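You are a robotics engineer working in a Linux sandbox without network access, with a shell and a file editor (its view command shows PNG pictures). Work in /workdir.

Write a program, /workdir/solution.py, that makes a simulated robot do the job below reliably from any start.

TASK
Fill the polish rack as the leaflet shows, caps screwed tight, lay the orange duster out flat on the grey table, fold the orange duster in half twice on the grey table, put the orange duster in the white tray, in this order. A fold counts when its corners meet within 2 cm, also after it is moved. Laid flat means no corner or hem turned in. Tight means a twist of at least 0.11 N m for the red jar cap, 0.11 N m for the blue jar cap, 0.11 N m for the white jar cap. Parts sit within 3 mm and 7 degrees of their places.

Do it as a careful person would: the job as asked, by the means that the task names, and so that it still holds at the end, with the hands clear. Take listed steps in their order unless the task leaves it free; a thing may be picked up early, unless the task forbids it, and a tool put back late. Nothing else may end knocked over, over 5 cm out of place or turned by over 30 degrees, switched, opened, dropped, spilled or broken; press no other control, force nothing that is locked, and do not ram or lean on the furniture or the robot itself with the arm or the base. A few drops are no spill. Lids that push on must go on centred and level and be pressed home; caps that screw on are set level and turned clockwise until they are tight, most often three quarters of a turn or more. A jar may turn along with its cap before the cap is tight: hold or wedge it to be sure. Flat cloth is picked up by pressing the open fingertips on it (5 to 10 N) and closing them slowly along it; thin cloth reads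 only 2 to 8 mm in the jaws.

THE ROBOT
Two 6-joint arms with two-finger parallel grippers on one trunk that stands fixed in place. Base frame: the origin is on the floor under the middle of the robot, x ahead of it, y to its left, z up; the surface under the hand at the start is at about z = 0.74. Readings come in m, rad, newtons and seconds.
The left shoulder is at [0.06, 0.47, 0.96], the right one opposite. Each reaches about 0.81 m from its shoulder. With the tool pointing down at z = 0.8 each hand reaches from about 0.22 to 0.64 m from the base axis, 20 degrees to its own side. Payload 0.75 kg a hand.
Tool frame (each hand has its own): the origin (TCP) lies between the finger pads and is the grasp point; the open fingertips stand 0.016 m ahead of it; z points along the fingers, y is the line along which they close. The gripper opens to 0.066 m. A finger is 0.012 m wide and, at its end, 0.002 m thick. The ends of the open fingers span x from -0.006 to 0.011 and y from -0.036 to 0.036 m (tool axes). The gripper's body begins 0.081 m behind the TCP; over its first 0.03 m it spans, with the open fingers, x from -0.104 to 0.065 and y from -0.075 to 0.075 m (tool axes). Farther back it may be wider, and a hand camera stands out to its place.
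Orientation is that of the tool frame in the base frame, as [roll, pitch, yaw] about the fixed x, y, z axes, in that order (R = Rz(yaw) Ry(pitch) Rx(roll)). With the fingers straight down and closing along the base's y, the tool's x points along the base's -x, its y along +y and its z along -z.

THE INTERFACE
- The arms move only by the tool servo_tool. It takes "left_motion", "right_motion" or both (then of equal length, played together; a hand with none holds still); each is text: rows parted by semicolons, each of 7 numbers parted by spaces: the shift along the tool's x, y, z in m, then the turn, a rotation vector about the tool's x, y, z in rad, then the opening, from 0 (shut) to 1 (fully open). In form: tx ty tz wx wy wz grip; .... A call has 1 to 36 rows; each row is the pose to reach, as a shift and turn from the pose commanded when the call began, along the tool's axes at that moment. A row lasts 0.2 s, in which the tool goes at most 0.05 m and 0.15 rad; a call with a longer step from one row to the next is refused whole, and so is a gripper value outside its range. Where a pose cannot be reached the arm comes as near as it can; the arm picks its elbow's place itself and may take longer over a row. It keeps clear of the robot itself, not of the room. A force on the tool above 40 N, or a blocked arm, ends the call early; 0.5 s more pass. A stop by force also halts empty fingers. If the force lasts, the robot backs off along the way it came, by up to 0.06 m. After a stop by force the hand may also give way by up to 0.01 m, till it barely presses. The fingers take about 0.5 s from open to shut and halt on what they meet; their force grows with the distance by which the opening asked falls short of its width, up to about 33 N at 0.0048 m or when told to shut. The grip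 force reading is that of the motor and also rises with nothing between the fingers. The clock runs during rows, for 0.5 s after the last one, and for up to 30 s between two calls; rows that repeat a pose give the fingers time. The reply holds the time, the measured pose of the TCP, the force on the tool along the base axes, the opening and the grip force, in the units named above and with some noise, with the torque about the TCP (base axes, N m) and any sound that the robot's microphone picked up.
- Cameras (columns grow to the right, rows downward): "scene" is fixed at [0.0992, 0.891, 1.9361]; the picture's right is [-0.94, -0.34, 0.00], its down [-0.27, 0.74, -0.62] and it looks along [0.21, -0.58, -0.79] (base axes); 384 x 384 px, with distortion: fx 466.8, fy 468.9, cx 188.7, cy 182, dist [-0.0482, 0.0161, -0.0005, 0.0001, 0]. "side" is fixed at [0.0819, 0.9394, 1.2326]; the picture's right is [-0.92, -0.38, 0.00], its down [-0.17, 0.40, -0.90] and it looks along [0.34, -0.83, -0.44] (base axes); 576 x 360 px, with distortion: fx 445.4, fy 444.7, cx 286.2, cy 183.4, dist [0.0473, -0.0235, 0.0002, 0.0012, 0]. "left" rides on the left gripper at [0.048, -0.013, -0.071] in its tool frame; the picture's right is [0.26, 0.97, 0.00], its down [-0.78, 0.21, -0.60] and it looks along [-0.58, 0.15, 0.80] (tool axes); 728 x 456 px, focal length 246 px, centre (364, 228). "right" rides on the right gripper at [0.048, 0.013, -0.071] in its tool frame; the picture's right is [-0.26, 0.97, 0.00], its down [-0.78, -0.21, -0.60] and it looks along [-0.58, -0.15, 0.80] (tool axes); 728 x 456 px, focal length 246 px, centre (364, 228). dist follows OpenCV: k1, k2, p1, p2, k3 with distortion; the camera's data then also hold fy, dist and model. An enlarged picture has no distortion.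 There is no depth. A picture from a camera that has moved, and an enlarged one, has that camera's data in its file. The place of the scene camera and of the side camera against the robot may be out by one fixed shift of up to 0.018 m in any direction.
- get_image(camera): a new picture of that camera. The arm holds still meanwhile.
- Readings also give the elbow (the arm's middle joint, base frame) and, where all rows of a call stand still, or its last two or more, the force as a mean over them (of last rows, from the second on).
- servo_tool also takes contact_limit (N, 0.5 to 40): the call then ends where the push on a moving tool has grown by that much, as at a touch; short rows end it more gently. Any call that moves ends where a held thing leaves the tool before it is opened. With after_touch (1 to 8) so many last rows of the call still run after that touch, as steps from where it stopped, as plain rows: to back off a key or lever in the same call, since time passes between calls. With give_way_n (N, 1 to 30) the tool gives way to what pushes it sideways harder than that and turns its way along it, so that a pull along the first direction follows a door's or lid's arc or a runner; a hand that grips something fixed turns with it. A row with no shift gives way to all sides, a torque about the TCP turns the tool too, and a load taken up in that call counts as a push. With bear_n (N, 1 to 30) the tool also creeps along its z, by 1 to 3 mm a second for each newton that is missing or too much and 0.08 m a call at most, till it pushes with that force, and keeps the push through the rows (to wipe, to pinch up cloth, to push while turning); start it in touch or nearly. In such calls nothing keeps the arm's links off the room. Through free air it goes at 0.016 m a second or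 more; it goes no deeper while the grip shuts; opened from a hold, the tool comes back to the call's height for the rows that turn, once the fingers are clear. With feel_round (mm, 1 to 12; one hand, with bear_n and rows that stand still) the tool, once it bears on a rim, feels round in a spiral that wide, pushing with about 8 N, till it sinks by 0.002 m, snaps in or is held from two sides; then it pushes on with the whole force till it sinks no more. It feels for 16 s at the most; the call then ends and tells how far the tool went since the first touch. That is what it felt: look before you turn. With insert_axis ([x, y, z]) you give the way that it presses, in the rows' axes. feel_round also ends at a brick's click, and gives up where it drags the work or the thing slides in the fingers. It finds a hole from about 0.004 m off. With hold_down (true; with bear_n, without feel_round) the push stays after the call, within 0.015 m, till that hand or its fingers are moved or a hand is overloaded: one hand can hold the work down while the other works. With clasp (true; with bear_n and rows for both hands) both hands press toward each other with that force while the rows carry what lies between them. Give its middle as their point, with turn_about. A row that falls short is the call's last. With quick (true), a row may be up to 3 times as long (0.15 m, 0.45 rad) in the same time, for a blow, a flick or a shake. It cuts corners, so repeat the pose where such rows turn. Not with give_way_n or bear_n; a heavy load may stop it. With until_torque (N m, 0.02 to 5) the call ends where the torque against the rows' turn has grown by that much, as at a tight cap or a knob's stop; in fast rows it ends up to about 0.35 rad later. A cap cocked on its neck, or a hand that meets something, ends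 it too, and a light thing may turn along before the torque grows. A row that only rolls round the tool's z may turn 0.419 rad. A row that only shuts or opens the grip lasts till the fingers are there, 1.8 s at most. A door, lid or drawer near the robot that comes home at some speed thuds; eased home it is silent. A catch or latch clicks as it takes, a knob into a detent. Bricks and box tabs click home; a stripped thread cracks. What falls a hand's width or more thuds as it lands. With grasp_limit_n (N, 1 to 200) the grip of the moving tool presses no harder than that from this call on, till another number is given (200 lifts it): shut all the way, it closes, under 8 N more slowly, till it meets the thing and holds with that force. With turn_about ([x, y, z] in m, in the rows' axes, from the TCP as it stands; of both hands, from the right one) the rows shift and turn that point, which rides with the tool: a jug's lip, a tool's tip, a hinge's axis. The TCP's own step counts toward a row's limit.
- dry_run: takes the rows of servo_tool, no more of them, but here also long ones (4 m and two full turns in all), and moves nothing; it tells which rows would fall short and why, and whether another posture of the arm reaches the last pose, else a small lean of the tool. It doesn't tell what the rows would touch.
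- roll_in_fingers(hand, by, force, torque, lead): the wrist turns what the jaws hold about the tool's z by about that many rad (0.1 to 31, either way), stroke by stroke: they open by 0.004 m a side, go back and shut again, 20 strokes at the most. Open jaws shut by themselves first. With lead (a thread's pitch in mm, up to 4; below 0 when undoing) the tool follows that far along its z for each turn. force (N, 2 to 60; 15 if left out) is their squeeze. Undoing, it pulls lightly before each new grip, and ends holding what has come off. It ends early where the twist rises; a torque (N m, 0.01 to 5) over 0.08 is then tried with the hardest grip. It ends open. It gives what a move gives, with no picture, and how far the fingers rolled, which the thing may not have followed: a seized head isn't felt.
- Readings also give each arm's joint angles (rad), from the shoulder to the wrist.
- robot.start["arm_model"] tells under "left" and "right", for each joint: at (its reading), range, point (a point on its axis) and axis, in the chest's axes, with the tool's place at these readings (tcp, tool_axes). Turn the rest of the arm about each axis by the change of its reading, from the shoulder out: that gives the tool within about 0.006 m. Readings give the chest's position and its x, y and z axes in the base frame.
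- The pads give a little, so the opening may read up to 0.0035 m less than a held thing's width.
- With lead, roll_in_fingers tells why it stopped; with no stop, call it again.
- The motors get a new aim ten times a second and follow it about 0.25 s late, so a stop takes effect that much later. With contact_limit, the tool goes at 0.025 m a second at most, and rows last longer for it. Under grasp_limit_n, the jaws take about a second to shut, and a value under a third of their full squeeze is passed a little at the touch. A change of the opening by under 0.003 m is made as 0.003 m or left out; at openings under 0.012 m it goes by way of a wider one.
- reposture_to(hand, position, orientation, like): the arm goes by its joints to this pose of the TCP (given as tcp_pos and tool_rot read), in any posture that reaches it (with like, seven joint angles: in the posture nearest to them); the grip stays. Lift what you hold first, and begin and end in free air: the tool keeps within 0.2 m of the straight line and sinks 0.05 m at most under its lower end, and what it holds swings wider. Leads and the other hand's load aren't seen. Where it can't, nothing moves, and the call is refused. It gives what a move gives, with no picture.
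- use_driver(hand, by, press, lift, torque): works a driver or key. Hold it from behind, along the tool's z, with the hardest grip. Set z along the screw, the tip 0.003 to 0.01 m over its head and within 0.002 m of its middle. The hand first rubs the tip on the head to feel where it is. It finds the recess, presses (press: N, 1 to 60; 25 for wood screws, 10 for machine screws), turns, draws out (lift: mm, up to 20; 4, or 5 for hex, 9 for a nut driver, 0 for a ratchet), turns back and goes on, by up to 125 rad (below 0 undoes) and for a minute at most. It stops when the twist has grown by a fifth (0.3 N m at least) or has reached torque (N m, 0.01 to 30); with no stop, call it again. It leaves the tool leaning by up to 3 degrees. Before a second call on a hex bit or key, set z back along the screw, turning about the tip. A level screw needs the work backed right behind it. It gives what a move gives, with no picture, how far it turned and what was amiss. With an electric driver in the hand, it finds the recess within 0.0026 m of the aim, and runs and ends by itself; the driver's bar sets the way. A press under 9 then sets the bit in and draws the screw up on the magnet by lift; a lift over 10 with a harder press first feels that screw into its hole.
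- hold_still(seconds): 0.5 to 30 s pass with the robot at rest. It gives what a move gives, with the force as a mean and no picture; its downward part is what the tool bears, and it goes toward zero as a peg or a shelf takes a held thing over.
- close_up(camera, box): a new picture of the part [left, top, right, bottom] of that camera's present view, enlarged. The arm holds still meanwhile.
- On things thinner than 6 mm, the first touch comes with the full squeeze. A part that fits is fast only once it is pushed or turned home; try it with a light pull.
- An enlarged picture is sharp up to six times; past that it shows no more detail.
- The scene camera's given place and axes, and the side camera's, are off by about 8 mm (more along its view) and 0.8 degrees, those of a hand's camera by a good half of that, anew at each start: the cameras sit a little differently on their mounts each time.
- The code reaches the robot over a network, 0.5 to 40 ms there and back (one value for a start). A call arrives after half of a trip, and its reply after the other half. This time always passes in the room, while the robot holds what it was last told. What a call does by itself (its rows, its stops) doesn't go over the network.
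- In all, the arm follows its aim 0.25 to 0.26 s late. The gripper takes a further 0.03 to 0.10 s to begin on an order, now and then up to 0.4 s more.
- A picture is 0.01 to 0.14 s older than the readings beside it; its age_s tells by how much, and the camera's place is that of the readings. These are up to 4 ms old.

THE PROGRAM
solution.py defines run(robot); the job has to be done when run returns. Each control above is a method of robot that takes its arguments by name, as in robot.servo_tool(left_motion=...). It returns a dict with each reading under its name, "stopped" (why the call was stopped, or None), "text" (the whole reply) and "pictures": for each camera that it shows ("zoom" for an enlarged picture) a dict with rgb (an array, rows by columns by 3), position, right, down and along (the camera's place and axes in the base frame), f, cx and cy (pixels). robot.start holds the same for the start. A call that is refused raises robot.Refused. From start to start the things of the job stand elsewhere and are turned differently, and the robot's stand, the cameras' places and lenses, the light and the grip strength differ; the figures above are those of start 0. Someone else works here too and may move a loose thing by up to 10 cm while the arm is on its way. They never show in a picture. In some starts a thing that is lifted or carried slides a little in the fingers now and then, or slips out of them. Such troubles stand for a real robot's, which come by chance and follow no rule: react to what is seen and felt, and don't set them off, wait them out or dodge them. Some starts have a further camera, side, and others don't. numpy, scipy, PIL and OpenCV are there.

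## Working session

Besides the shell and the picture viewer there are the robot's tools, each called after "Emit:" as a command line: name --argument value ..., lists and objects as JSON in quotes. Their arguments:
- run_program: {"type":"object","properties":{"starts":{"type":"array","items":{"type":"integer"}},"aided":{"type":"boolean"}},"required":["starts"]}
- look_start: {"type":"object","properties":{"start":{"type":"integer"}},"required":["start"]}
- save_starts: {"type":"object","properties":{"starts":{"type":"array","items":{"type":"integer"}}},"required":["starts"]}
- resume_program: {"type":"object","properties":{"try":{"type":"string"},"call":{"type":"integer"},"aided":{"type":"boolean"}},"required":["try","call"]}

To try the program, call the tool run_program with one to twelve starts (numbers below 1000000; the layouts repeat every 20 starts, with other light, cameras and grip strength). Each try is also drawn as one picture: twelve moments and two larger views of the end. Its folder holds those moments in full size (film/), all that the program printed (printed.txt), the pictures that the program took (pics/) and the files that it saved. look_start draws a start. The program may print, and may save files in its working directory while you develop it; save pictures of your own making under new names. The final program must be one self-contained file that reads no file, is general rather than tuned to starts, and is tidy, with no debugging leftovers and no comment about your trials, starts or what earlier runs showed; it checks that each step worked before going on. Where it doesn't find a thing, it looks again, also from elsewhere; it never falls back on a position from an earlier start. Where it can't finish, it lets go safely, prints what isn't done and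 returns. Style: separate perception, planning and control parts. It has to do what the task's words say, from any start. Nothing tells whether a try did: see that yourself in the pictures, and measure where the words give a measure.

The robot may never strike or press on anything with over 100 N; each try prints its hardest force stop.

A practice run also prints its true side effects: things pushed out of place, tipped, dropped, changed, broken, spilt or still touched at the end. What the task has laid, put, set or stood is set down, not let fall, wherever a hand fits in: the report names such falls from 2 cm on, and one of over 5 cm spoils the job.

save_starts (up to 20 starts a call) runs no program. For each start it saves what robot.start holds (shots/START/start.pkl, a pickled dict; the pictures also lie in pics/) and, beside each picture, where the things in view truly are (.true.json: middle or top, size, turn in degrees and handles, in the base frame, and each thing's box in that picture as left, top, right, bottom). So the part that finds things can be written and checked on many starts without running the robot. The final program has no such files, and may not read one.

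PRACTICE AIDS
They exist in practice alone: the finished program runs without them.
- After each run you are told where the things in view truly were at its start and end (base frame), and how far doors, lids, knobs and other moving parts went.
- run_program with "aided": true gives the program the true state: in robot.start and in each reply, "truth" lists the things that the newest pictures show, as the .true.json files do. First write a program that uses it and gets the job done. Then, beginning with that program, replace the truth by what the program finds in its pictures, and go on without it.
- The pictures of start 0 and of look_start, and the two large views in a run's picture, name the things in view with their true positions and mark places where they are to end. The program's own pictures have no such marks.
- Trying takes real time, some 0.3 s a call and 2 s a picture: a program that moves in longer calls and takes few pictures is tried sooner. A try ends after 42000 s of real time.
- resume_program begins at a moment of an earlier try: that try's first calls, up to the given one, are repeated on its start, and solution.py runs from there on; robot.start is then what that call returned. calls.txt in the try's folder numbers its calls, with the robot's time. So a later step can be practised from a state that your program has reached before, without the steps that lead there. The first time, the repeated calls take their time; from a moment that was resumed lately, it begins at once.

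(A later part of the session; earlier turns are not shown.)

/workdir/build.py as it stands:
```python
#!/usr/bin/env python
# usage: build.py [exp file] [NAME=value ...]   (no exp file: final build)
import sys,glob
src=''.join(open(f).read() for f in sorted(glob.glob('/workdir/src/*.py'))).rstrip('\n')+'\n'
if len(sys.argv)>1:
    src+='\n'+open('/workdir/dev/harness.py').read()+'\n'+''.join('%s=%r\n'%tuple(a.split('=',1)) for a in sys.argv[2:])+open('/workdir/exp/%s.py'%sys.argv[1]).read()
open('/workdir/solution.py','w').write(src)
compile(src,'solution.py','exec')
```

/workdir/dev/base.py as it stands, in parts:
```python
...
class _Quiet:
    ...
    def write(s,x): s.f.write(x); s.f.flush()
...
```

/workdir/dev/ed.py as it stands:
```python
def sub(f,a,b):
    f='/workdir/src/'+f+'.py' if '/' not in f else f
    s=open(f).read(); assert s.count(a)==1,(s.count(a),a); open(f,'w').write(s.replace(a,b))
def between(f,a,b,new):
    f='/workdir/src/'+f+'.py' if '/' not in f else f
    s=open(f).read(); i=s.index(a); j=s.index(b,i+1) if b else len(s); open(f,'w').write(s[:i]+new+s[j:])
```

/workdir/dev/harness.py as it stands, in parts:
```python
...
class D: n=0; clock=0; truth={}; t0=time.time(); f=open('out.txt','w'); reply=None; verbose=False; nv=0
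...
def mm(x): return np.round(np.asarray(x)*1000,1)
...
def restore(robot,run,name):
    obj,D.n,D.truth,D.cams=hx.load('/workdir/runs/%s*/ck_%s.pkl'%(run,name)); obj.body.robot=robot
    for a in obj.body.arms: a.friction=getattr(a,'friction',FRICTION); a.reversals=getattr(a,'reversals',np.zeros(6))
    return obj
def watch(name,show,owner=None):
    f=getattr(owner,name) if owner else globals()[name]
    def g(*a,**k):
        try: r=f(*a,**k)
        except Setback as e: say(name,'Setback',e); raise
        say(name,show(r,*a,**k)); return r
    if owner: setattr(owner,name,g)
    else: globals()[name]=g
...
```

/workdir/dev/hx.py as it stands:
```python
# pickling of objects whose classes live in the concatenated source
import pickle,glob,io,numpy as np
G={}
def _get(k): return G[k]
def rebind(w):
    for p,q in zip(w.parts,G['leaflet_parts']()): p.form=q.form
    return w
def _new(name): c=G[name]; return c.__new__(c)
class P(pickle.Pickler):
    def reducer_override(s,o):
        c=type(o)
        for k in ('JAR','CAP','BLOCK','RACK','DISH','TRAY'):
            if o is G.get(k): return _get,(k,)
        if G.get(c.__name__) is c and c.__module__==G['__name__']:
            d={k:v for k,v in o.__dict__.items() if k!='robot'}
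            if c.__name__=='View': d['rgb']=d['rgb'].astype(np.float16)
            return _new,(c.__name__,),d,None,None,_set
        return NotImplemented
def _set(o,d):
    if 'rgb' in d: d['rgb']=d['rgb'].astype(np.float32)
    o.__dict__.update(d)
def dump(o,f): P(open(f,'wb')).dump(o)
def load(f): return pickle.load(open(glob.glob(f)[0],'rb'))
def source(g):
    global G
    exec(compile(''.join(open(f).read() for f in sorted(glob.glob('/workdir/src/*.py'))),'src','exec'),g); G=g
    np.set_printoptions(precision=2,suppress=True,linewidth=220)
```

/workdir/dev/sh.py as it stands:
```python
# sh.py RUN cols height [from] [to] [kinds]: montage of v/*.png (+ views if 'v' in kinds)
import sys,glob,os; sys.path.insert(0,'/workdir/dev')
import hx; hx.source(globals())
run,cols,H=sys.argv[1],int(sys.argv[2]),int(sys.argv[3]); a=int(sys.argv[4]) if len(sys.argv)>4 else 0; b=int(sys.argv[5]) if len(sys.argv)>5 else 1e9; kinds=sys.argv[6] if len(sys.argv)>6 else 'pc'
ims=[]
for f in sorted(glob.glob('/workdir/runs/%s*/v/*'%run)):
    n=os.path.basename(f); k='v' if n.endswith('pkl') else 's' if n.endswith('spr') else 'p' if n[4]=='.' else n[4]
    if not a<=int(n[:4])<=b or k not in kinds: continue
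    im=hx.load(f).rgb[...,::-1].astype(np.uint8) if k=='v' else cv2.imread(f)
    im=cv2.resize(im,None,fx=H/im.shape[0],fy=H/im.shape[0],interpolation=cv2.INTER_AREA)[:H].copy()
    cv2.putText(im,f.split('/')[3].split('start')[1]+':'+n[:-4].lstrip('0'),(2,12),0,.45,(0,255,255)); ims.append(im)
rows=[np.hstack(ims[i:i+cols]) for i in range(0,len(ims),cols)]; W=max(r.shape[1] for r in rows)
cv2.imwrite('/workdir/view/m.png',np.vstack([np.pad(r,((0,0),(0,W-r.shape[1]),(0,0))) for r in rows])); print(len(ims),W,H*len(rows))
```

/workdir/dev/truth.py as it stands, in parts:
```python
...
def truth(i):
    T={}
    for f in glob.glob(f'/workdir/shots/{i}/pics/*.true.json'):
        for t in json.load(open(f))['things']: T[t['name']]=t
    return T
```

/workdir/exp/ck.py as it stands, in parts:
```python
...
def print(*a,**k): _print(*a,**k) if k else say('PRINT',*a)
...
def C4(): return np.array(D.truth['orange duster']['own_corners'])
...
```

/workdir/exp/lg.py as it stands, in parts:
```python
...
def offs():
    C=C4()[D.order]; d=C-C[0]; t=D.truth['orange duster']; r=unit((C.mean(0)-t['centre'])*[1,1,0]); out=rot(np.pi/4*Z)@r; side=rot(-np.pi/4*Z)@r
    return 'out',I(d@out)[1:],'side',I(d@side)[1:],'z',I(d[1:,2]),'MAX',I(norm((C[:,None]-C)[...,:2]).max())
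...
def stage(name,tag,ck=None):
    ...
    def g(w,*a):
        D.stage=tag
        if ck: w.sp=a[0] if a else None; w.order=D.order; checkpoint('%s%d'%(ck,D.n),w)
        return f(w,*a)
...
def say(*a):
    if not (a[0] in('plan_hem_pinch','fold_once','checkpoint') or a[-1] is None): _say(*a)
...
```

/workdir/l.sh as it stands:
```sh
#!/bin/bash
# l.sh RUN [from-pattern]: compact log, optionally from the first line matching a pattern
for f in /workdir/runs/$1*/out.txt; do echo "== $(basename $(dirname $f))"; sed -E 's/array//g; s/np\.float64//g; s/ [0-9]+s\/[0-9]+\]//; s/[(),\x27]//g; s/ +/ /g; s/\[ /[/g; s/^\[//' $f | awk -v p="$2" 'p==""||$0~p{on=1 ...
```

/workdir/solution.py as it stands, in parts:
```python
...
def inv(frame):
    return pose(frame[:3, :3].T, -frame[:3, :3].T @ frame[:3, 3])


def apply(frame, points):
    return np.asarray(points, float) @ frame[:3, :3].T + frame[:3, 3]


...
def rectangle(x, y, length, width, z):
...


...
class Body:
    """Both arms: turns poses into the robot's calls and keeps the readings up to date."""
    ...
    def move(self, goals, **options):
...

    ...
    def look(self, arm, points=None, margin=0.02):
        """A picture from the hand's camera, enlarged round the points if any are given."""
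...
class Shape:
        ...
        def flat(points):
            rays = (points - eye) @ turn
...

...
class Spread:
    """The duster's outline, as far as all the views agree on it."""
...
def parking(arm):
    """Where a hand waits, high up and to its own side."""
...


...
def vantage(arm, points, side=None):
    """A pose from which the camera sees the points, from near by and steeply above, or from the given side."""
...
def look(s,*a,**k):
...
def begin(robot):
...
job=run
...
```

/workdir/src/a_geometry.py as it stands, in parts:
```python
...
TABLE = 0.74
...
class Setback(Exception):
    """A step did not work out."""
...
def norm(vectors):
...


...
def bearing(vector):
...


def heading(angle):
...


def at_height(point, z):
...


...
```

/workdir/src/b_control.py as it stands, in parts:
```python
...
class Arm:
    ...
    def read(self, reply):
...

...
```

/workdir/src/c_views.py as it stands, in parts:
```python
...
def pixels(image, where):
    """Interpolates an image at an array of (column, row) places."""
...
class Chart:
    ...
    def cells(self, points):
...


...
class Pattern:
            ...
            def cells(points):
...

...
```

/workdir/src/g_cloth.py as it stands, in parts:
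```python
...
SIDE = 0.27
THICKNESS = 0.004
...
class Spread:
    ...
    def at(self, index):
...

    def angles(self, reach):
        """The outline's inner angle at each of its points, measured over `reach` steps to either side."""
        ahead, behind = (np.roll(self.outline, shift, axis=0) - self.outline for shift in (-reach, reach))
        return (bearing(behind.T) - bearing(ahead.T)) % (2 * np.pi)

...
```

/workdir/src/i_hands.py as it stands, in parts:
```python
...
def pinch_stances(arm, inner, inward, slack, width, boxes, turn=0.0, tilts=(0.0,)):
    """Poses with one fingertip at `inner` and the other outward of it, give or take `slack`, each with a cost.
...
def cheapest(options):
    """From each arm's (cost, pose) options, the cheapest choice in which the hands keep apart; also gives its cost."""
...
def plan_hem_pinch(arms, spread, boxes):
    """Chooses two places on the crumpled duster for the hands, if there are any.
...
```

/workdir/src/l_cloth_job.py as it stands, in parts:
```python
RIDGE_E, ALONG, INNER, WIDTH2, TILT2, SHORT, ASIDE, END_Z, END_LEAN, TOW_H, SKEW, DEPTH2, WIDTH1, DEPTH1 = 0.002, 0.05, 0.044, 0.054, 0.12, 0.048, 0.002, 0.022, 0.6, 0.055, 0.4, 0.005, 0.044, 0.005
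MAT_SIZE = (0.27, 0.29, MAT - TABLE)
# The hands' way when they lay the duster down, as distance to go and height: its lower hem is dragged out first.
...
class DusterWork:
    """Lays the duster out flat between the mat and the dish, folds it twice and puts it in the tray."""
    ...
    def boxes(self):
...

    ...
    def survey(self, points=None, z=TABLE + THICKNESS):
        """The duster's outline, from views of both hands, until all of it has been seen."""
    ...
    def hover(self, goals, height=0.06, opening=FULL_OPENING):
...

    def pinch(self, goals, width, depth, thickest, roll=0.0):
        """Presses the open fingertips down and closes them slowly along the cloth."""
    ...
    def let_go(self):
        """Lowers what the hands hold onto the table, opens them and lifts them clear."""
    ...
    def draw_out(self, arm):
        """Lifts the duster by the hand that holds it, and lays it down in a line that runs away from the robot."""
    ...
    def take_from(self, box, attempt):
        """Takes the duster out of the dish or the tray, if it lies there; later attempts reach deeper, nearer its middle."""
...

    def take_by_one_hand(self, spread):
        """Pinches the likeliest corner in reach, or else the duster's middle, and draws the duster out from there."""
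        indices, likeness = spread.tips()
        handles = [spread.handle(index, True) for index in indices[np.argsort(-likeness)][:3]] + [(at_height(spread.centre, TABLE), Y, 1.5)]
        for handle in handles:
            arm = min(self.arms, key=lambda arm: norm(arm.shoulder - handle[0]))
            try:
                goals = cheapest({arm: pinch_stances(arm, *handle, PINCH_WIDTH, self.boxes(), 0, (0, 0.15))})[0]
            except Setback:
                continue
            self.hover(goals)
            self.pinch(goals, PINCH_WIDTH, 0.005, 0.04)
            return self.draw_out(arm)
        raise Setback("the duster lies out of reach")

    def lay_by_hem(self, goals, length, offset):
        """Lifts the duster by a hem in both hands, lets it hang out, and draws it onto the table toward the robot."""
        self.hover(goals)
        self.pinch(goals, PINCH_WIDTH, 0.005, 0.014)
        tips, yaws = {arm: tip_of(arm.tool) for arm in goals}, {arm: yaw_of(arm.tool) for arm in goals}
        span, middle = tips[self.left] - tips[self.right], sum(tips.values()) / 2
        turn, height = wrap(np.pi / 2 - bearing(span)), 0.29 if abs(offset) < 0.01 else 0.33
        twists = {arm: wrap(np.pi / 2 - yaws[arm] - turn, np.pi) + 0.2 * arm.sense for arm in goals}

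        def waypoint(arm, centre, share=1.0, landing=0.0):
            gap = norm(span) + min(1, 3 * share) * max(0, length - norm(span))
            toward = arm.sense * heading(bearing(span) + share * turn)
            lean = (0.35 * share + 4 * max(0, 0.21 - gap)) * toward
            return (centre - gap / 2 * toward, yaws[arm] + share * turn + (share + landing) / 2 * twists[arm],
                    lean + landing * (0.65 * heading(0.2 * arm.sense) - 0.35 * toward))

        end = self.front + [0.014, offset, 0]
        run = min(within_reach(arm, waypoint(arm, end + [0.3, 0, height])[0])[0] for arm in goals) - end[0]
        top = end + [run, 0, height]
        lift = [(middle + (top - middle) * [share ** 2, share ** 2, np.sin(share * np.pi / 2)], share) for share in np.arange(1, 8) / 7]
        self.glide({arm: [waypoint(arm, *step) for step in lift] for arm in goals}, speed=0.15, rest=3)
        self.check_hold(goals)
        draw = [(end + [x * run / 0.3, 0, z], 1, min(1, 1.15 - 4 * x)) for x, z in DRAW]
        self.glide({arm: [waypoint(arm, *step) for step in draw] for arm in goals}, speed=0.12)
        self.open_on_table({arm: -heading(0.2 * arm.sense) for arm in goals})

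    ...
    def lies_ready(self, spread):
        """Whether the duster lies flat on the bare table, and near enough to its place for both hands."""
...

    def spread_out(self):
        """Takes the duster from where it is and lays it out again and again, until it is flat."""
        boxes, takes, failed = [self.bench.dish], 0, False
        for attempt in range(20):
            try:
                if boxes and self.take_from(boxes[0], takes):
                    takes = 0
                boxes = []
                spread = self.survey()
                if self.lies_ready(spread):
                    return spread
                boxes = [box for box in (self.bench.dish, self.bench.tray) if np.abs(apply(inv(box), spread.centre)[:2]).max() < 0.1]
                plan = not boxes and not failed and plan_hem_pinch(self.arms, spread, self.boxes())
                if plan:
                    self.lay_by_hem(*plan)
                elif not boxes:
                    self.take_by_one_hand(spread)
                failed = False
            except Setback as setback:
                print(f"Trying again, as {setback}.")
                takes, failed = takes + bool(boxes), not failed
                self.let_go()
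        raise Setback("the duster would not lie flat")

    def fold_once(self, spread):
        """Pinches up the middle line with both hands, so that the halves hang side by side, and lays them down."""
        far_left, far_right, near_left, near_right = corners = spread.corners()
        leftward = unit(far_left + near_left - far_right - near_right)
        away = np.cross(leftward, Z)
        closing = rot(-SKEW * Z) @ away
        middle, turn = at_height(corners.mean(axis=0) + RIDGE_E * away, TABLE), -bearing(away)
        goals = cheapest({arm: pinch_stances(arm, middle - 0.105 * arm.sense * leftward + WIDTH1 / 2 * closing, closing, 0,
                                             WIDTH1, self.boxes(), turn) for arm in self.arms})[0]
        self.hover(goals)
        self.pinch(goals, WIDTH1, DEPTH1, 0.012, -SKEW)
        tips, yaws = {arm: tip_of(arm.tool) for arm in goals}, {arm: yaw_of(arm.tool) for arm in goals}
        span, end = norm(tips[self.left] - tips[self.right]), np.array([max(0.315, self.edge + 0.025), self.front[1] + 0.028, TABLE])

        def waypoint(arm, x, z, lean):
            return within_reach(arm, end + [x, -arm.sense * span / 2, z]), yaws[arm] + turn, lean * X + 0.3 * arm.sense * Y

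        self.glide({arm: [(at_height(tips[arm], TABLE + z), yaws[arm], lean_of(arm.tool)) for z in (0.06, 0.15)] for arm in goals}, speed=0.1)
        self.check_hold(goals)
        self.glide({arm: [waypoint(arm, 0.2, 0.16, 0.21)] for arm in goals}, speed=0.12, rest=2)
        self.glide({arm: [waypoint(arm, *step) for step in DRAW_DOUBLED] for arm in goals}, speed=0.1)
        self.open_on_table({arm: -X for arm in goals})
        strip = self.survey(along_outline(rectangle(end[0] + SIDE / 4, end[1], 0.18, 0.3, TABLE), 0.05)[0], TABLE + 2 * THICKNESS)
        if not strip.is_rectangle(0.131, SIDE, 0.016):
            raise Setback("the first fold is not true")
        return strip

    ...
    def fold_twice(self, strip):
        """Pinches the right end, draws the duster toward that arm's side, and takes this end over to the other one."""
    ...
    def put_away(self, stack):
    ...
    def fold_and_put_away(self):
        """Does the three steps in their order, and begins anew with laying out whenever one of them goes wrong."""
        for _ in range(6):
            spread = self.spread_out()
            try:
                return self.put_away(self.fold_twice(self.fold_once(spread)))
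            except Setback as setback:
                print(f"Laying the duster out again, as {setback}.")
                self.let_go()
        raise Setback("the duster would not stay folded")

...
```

View /workdir/view/m.png

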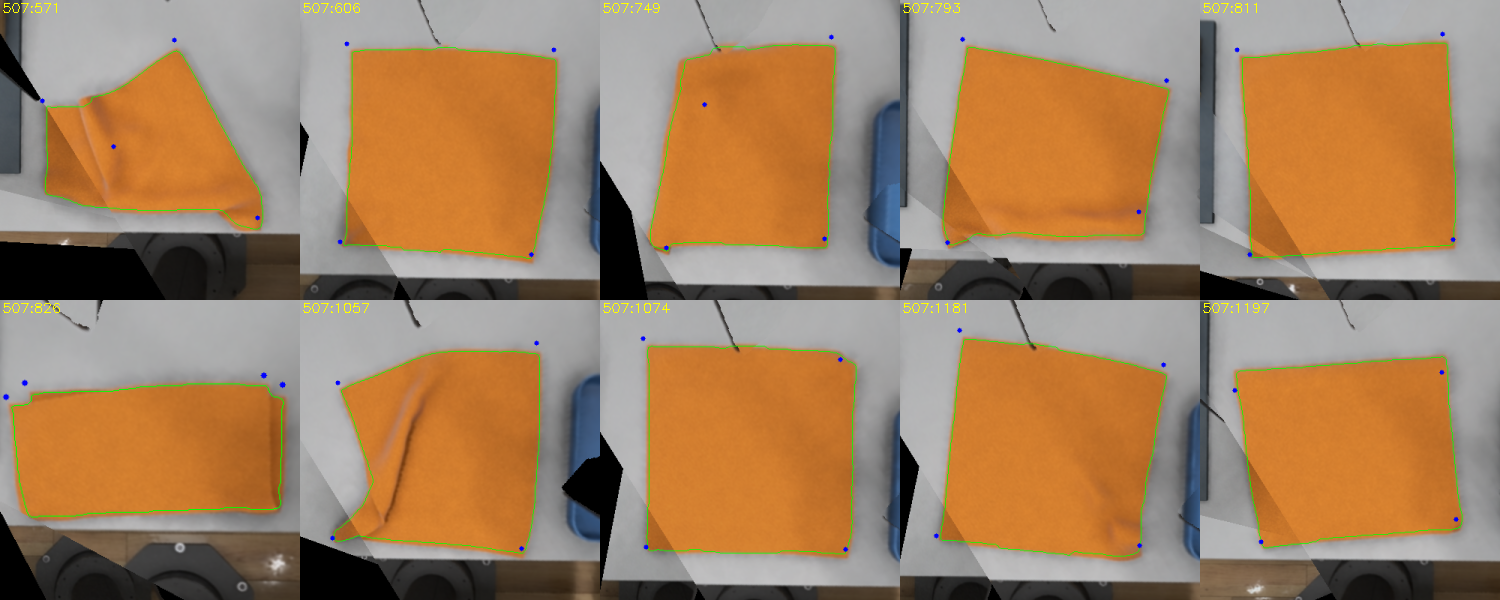

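```bash
cd /workdir && python - <<'E'
exec(open('dev/ed.py').read())
s=open('src/l_cloth_job.py').read()
a=s.index('    def take_by_one_hand(self, spread):'); b=s.index('    def lay_by_hem(')
s=s[:a]+'''    def shake_open(self, spread):
        """Pinches only the top layer with one hand, so that any folds fall open, and draws the duster out from there."""
        indices, likeness = spread.tips()
        tips = spread.at(indices[np.argsort(-likeness)])
        places = [spread.centre + share * (tip - spread.centre) for share in (0.4, 0.7) for tip in tips] + [spread.centre]
        pile = THICKNESS * SIDE ** 2 / spread.area
        for place in filter(spread.covers, places):
            arm = min(self.arms, key=lambda arm: norm(arm.shoulder - place))
            outward = heading(bearing(place - spread.centre))
            try:
                goals = cheapest({arm: pinch_stances(arm, at_height(place - 0.015 * outward, TABLE), -outward, 1.5, NIP, self.boxes())})[0]
            except Setback:
                continue
            self.hover(goals)
            self.pinch(goals, NIP, 0.009 - min(pile, 0.016), 0.04)
            return self.draw_out(arm)
        raise Setback("the duster lies out of reach")

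'''+s[b:]
s=s.replace('self.take_by_one_hand(spread)','self.shake_open(spread)').replace('MAT_SIZE = (','NIP = 0.03\nMAT_SIZE = (',1).replace('0.055, 0.4, 0.005','0.055, 0.35, 0.005')
open('src/l_cloth_job.py','w').write(s)
sub('src/g_cloth.py','''    def angles(self, reach):''','''    def covers(self, point):
        """Whether a point lies well inside the outline."""
        return pixels(self.mask, self.chart.cells(point) + 0.5) > 0 and norm((self.outline - point)[:, :2]).min() > 0.016

    def angles(self, reach):''')
E
cat > exp/u1.py <<'E'
exec(open('/workdir/exp/lg.py').read())
def main(robot):
    w=restore(robot,'094_start432',{199:'f2',181:'f1'}[int(AT)]); D.stage='spread'
    sp=w.survey(); w.shake_open(sp)
    for k in range(3):
        sp=w.survey()
        if w.lies_ready(sp): break
        plan=plan_hem_pinch(w.arms,sp,w.boxes())
        if not plan: break
        w.lay_by_hem(*plan)
    else: w.survey()
watch('check_hold',lambda r,w,A,*a:[float(mm(x.opening)) for x in A],DusterWork)
E
./build.py u1 P=AT=199
```

```text
(no output)
```

Emit:
resume_program --try "094_start432" --call 199 --aided true

```text
start 432: the program ran to its end; ended at 501 s after 4 calls; force stops 0; side effects: none; picture: runs/098_start432/film.png
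truly, at the start (base frame, m): coarse compound jar middle [0.435, 0.298, 0.773], turned -90.0 degrees; fine compound jar middle [0.435, 0.236, 0.773], turned -90.0 degrees; finish compound jar middle [0.308, 0.334, 0.77], turned 165.0 degrees; rough sanding block middle [0.4, 0.143, 0.774], turned -90.0 degrees; smooth sanding block middle [0.317, 0.408, 0.768], turned -57.0 degrees; red jar cap middle [0.365, 0.236, 0.753], turned 90.0 degrees; blue jar cap middle [0.379, 0.411, 0.751], turned -79.0 degrees; white jar cap middle [0.365, 0.298, 0.753], turned 90.0 degrees; orange duster middle [0.384, -0.404, 0.764], its own corners [[0.398, -0.385, 0.747], [0.457, -0.465, 0.75], [0.434, -0.369, 0.789], [0.293, -0.292, 0.782]], 31% lying open; grey table top [0.598, -0.055, 0.74], turned -90.0 degrees; linen tray top [0.657, -0.419, 0.744], turned -97.0 degrees; hard rubber board middle [0.46, 0.255, 0.743], turned -90.0 degrees; beech polish rack middle [0.53, 0.255, 0.759], turned -90.0 degrees
truly, at the end (base frame, m): coarse compound jar middle [0.435, 0.298, 0.773], turned -90.0 degrees; fine compound jar middle [0.435, 0.236, 0.773], turned -90.0 degrees; finish compound jar middle [0.308, 0.334, 0.77], turned 165.0 degrees; rough sanding block middle [0.4, 0.143, 0.774], turned -90.0 degrees; smooth sanding block middle [0.317, 0.408, 0.768], turned -57.0 degrees; red jar cap middle [0.365, 0.236, 0.753], turned 90.0 degrees; blue jar cap middle [0.379, 0.411, 0.751], turned -79.0 degrees; white jar cap middle [0.365, 0.298, 0.753], turned 90.0 degrees; orange duster middle [0.41, -0.161, 0.751], its own corners [[0.47, -0.1, 0.743], [0.468, -0.09, 0.748], [0.473, -0.088, 0.756], [0.468, -0.103, 0.762]], 27% lying open; grey table top [0.598, -0.055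, 0.74], turned -90.0 degrees; linen tray top [0.657, -0.419, 0.744], turned -97.0 degrees; blue dish middle [0.411, -0.412, 0.755], turned -91.0 degrees; hard rubber board middle [0.46, 0.255, 0.743], turned -90.0 degrees
```

```bash
cd /workdir && ./l.sh 098 | cut -c1-200 | tail -40; python dev/sh.py 098 5 280
```

```text
== 098_start432
203 survey spread a0.276 [139 131 146 128] z [13 19 5 19]
203 EXC TypeErrorreshape takes exactly 1 argument 0 given [main 2272 shake_open 1953 covers 1009 pixels 429]
1 280 280
```

View /workdir/view/m.png

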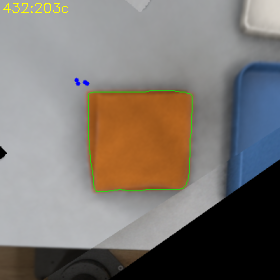

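```bash
cd /workdir && sed -i 's/return pixels(self.mask, self.chart.cells(point) + 0.5) > 0 and/return pixels(self.mask, self.chart.cells([point]) + 0.5)[0] > 0 and/' src/g_cloth.py && ./build.py u1 P=AT=199
```

```text
(no output)
```

Emit:
resume_program --try "094_start432" --call 199 --aided true

```text
start 432: the program ran to its end; ended at 806 s after 94 calls; force stops 0; side effects: none; picture: runs/099_start432/film.png
truly, at the start (base frame, m): coarse compound jar middle [0.435, 0.298, 0.773], turned -90.0 degrees; fine compound jar middle [0.435, 0.236, 0.773], turned -90.0 degrees; finish compound jar middle [0.308, 0.334, 0.77], turned 165.0 degrees; rough sanding block middle [0.4, 0.143, 0.774], turned -90.0 degrees; smooth sanding block middle [0.317, 0.408, 0.768], turned -57.0 degrees; red jar cap middle [0.365, 0.236, 0.753], turned 90.0 degrees; blue jar cap middle [0.379, 0.411, 0.751], turned -79.0 degrees; white jar cap middle [0.365, 0.298, 0.753], turned 90.0 degrees; orange duster middle [0.384, -0.404, 0.764], its own corners [[0.398, -0.385, 0.747], [0.457, -0.465, 0.75], [0.434, -0.369, 0.789], [0.293, -0.292, 0.782]], 31% lying open; grey table top [0.598, -0.055, 0.74], turned -90.0 degrees; linen tray top [0.657, -0.419, 0.744], turned -97.0 degrees; hard rubber board middle [0.46, 0.255, 0.743], turned -90.0 degrees; beech polish rack middle [0.53, 0.255, 0.759], turned -90.0 degrees
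truly, at the end (base frame, m): coarse compound jar middle [0.435, 0.298, 0.773], turned -90.0 degrees; fine compound jar middle [0.435, 0.236, 0.773], turned -90.0 degrees; finish compound jar middle [0.308, 0.334, 0.77], turned 165.0 degrees; rough sanding block middle [0.4, 0.143, 0.774], turned -90.0 degrees; smooth sanding block middle [0.317, 0.408, 0.768], turned -57.0 degrees; red jar cap middle [0.365, 0.236, 0.753], turned 90.0 degrees; blue jar cap middle [0.379, 0.411, 0.751], turned -79.0 degrees; white jar cap middle [0.365, 0.298, 0.753], turned 90.0 degrees; orange duster middle [0.395, -0.076, 0.743], its own corners [[0.277, -0.23, 0.743], [0.244, 0.03, 0.753], [0.507, 0.08, 0.743], [0.546, -0.194, 0.743]], 100% lying open; grey table top [0.598, -0.055, 0.74], turned -90.0 degrees; linen tray top [0.657, -0.419, 0.744], turned -97.0 degrees; blue dish middle [0.411, -0.412, 0.755], turned -91.0 degrees; white tray middle [0.657, -0.419, 0.752], turned -97.0 degrees
```

```bash
cd /workdir && ./l.sh 099 | cut -c1-200 | tail -40; python dev/sh.py 099 5 280
```

```text
== 099_start432
203 survey spread a0.276 [139 131 146 128] z [13 19 5 19]
209 check_hold [4.1]
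209 pinch [4.1]
210 check_hold [3.1]
218 survey spread a0.408 [253 284 36 132] z [0 0 0 0]
223 check_hold [3.7 3.7]
223 pinch [3.7 3.7]
224 check_hold [3.7 3.1]
252 survey spread a0.914 [267 221 268 248] z [0 0 7 33]
258 check_hold [2.7 4.1]
258 pinch [2.7 4.1]
260 check_hold [2.7 3.7]
272 survey spread a0.994 [266 256 270 261] z [0 0 3 2]
278 check_hold [3.7 3.1]
278 pinch [3.7 3.1]
279 check_hold [3.4 2.7]
293 survey spread a1.007 [265 269 272 261] z [0 0 10 0]
5 1399 280
```

View /workdir/view/m.png

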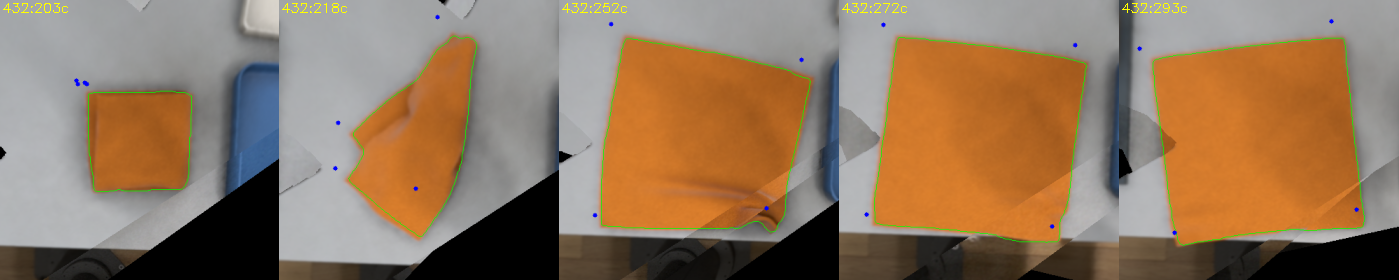

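```bash
cd /workdir && python - <<'E'
exec(open('dev/ed.py').read())
s=open('src/l_cloth_job.py').read()
a=s.index('    def spread_out(self):'); b=s.index('    def fold_once(')
s=s[:a]+'''    def spread_out(self, folded):
        """Takes the duster from where it is and lays it out again and again, until it is flat."""
        boxes, takes, stalls, area = [self.bench.dish], 0, 0, 0.0
        for _ in range(40):
            try:
                if boxes and self.take_from(boxes[0], takes):
                    takes = 0
                boxes = []
                spread = self.survey()
                if self.lies_ready(spread):
                    return spread
                stalls, area = (stalls + 1) * (abs(spread.area - area) < 0.04 * SIDE ** 2), spread.area
                boxes = [box for box in (self.bench.dish, self.bench.tray) if np.abs(apply(inv(box), spread.centre)[:2]).max() < 0.1]
                if boxes:
                    continue
                stuck = folded or stalls >= (2 if area < 0.95 * SIDE ** 2 else 4)
                plan = None if stuck else plan_hem_pinch(self.arms, spread, self.boxes())
                if plan:
                    self.lay_by_hem(*plan)
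                else:
                    self.shake_open(spread)
                    folded, stalls = False, 0
            except Setback as setback:
                print(f"Trying again, as {setback}.")
                takes += bool(boxes)
                self.let_go()
        raise Setback("the duster would not lie flat")

'''+s[b:]
s=s.replace('''        for _ in range(6):
            spread = self.spread_out()
''','''        for attempt in range(10):
            spread = self.spread_out(attempt > 0)
''')
open('src/l_cloth_job.py','w').write(s)
s=open('exp/lg.py').read()
s=s.replace("w.sp=a[0] if a else None","w.sp=a[0] if a and isinstance(a[0],Spread) else None")
s+='''
class Cap(BaseException): pass
_cl=Body.call
def _capped(s,control,**kw):
    if time.time()-D.t0>60*globals().get('MINUTES',100) and D.stage=='spread': raise Cap()
    return _cl(s,control,**kw)
Body.call=_capped
_ss=DusterWork.survey_stack
def _ss2(w,place,z=TABLE):
    try: return _ss(w,place,z)
    finally:
        if globals().get('ZOOM') and D.stage in('f2','tow'):
            sp=Spread(D.views,z+.012); v=sp.centre+.045*(w.trail*-1*0+0); C=C4().mean(0); T=D.truth['orange duster']['centre']; q=sp.centre+(C-T)*[.7,.7,0]
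            with contextlib.suppress(Setback):
                P=q+rectangle(0,0,.08,.08,0); w.body.move({w.right:vantage(w.right,P),w.left:parking(w.left)},grip=1,rest=1); hx.dump(([w.body.look(w.right,P,.01)],C4(),w,D.stage,D.order,sp.centre,T),'v/%04dz.zpr'%D.n)
DusterWork.survey_stack=_ss2
'''
open('exp/lg.py','w').write(s)
E
cat > exp/a2.py <<'E'
# full job, then the cloth sequence again and again until the time cap
exec(open('/workdir/exp/lg.py').read())
def again(w):
    for attempt in range(20):
        spread=w.spread_out(attempt>0)
        try: w.put_away(w.fold_twice(w.fold_once(spread))); say('DONE',offs())
        except Setback as e: say('FAIL',D.stage,e); w.let_go()
DusterWork.fold_and_put_away=again
DusterWork.put_back=lambda w:None
DusterWork.let_go_=DusterWork.let_go
def main(robot):
    begin(robot)
    try: job(robot)
    except Cap: say('cap')
E
./build.py a2 P=MINUTES=105,ZOOM=1 && python -c "import ast;ast.parse(open('/workdir/solution.py').read())"
```

```text
(no output)
```

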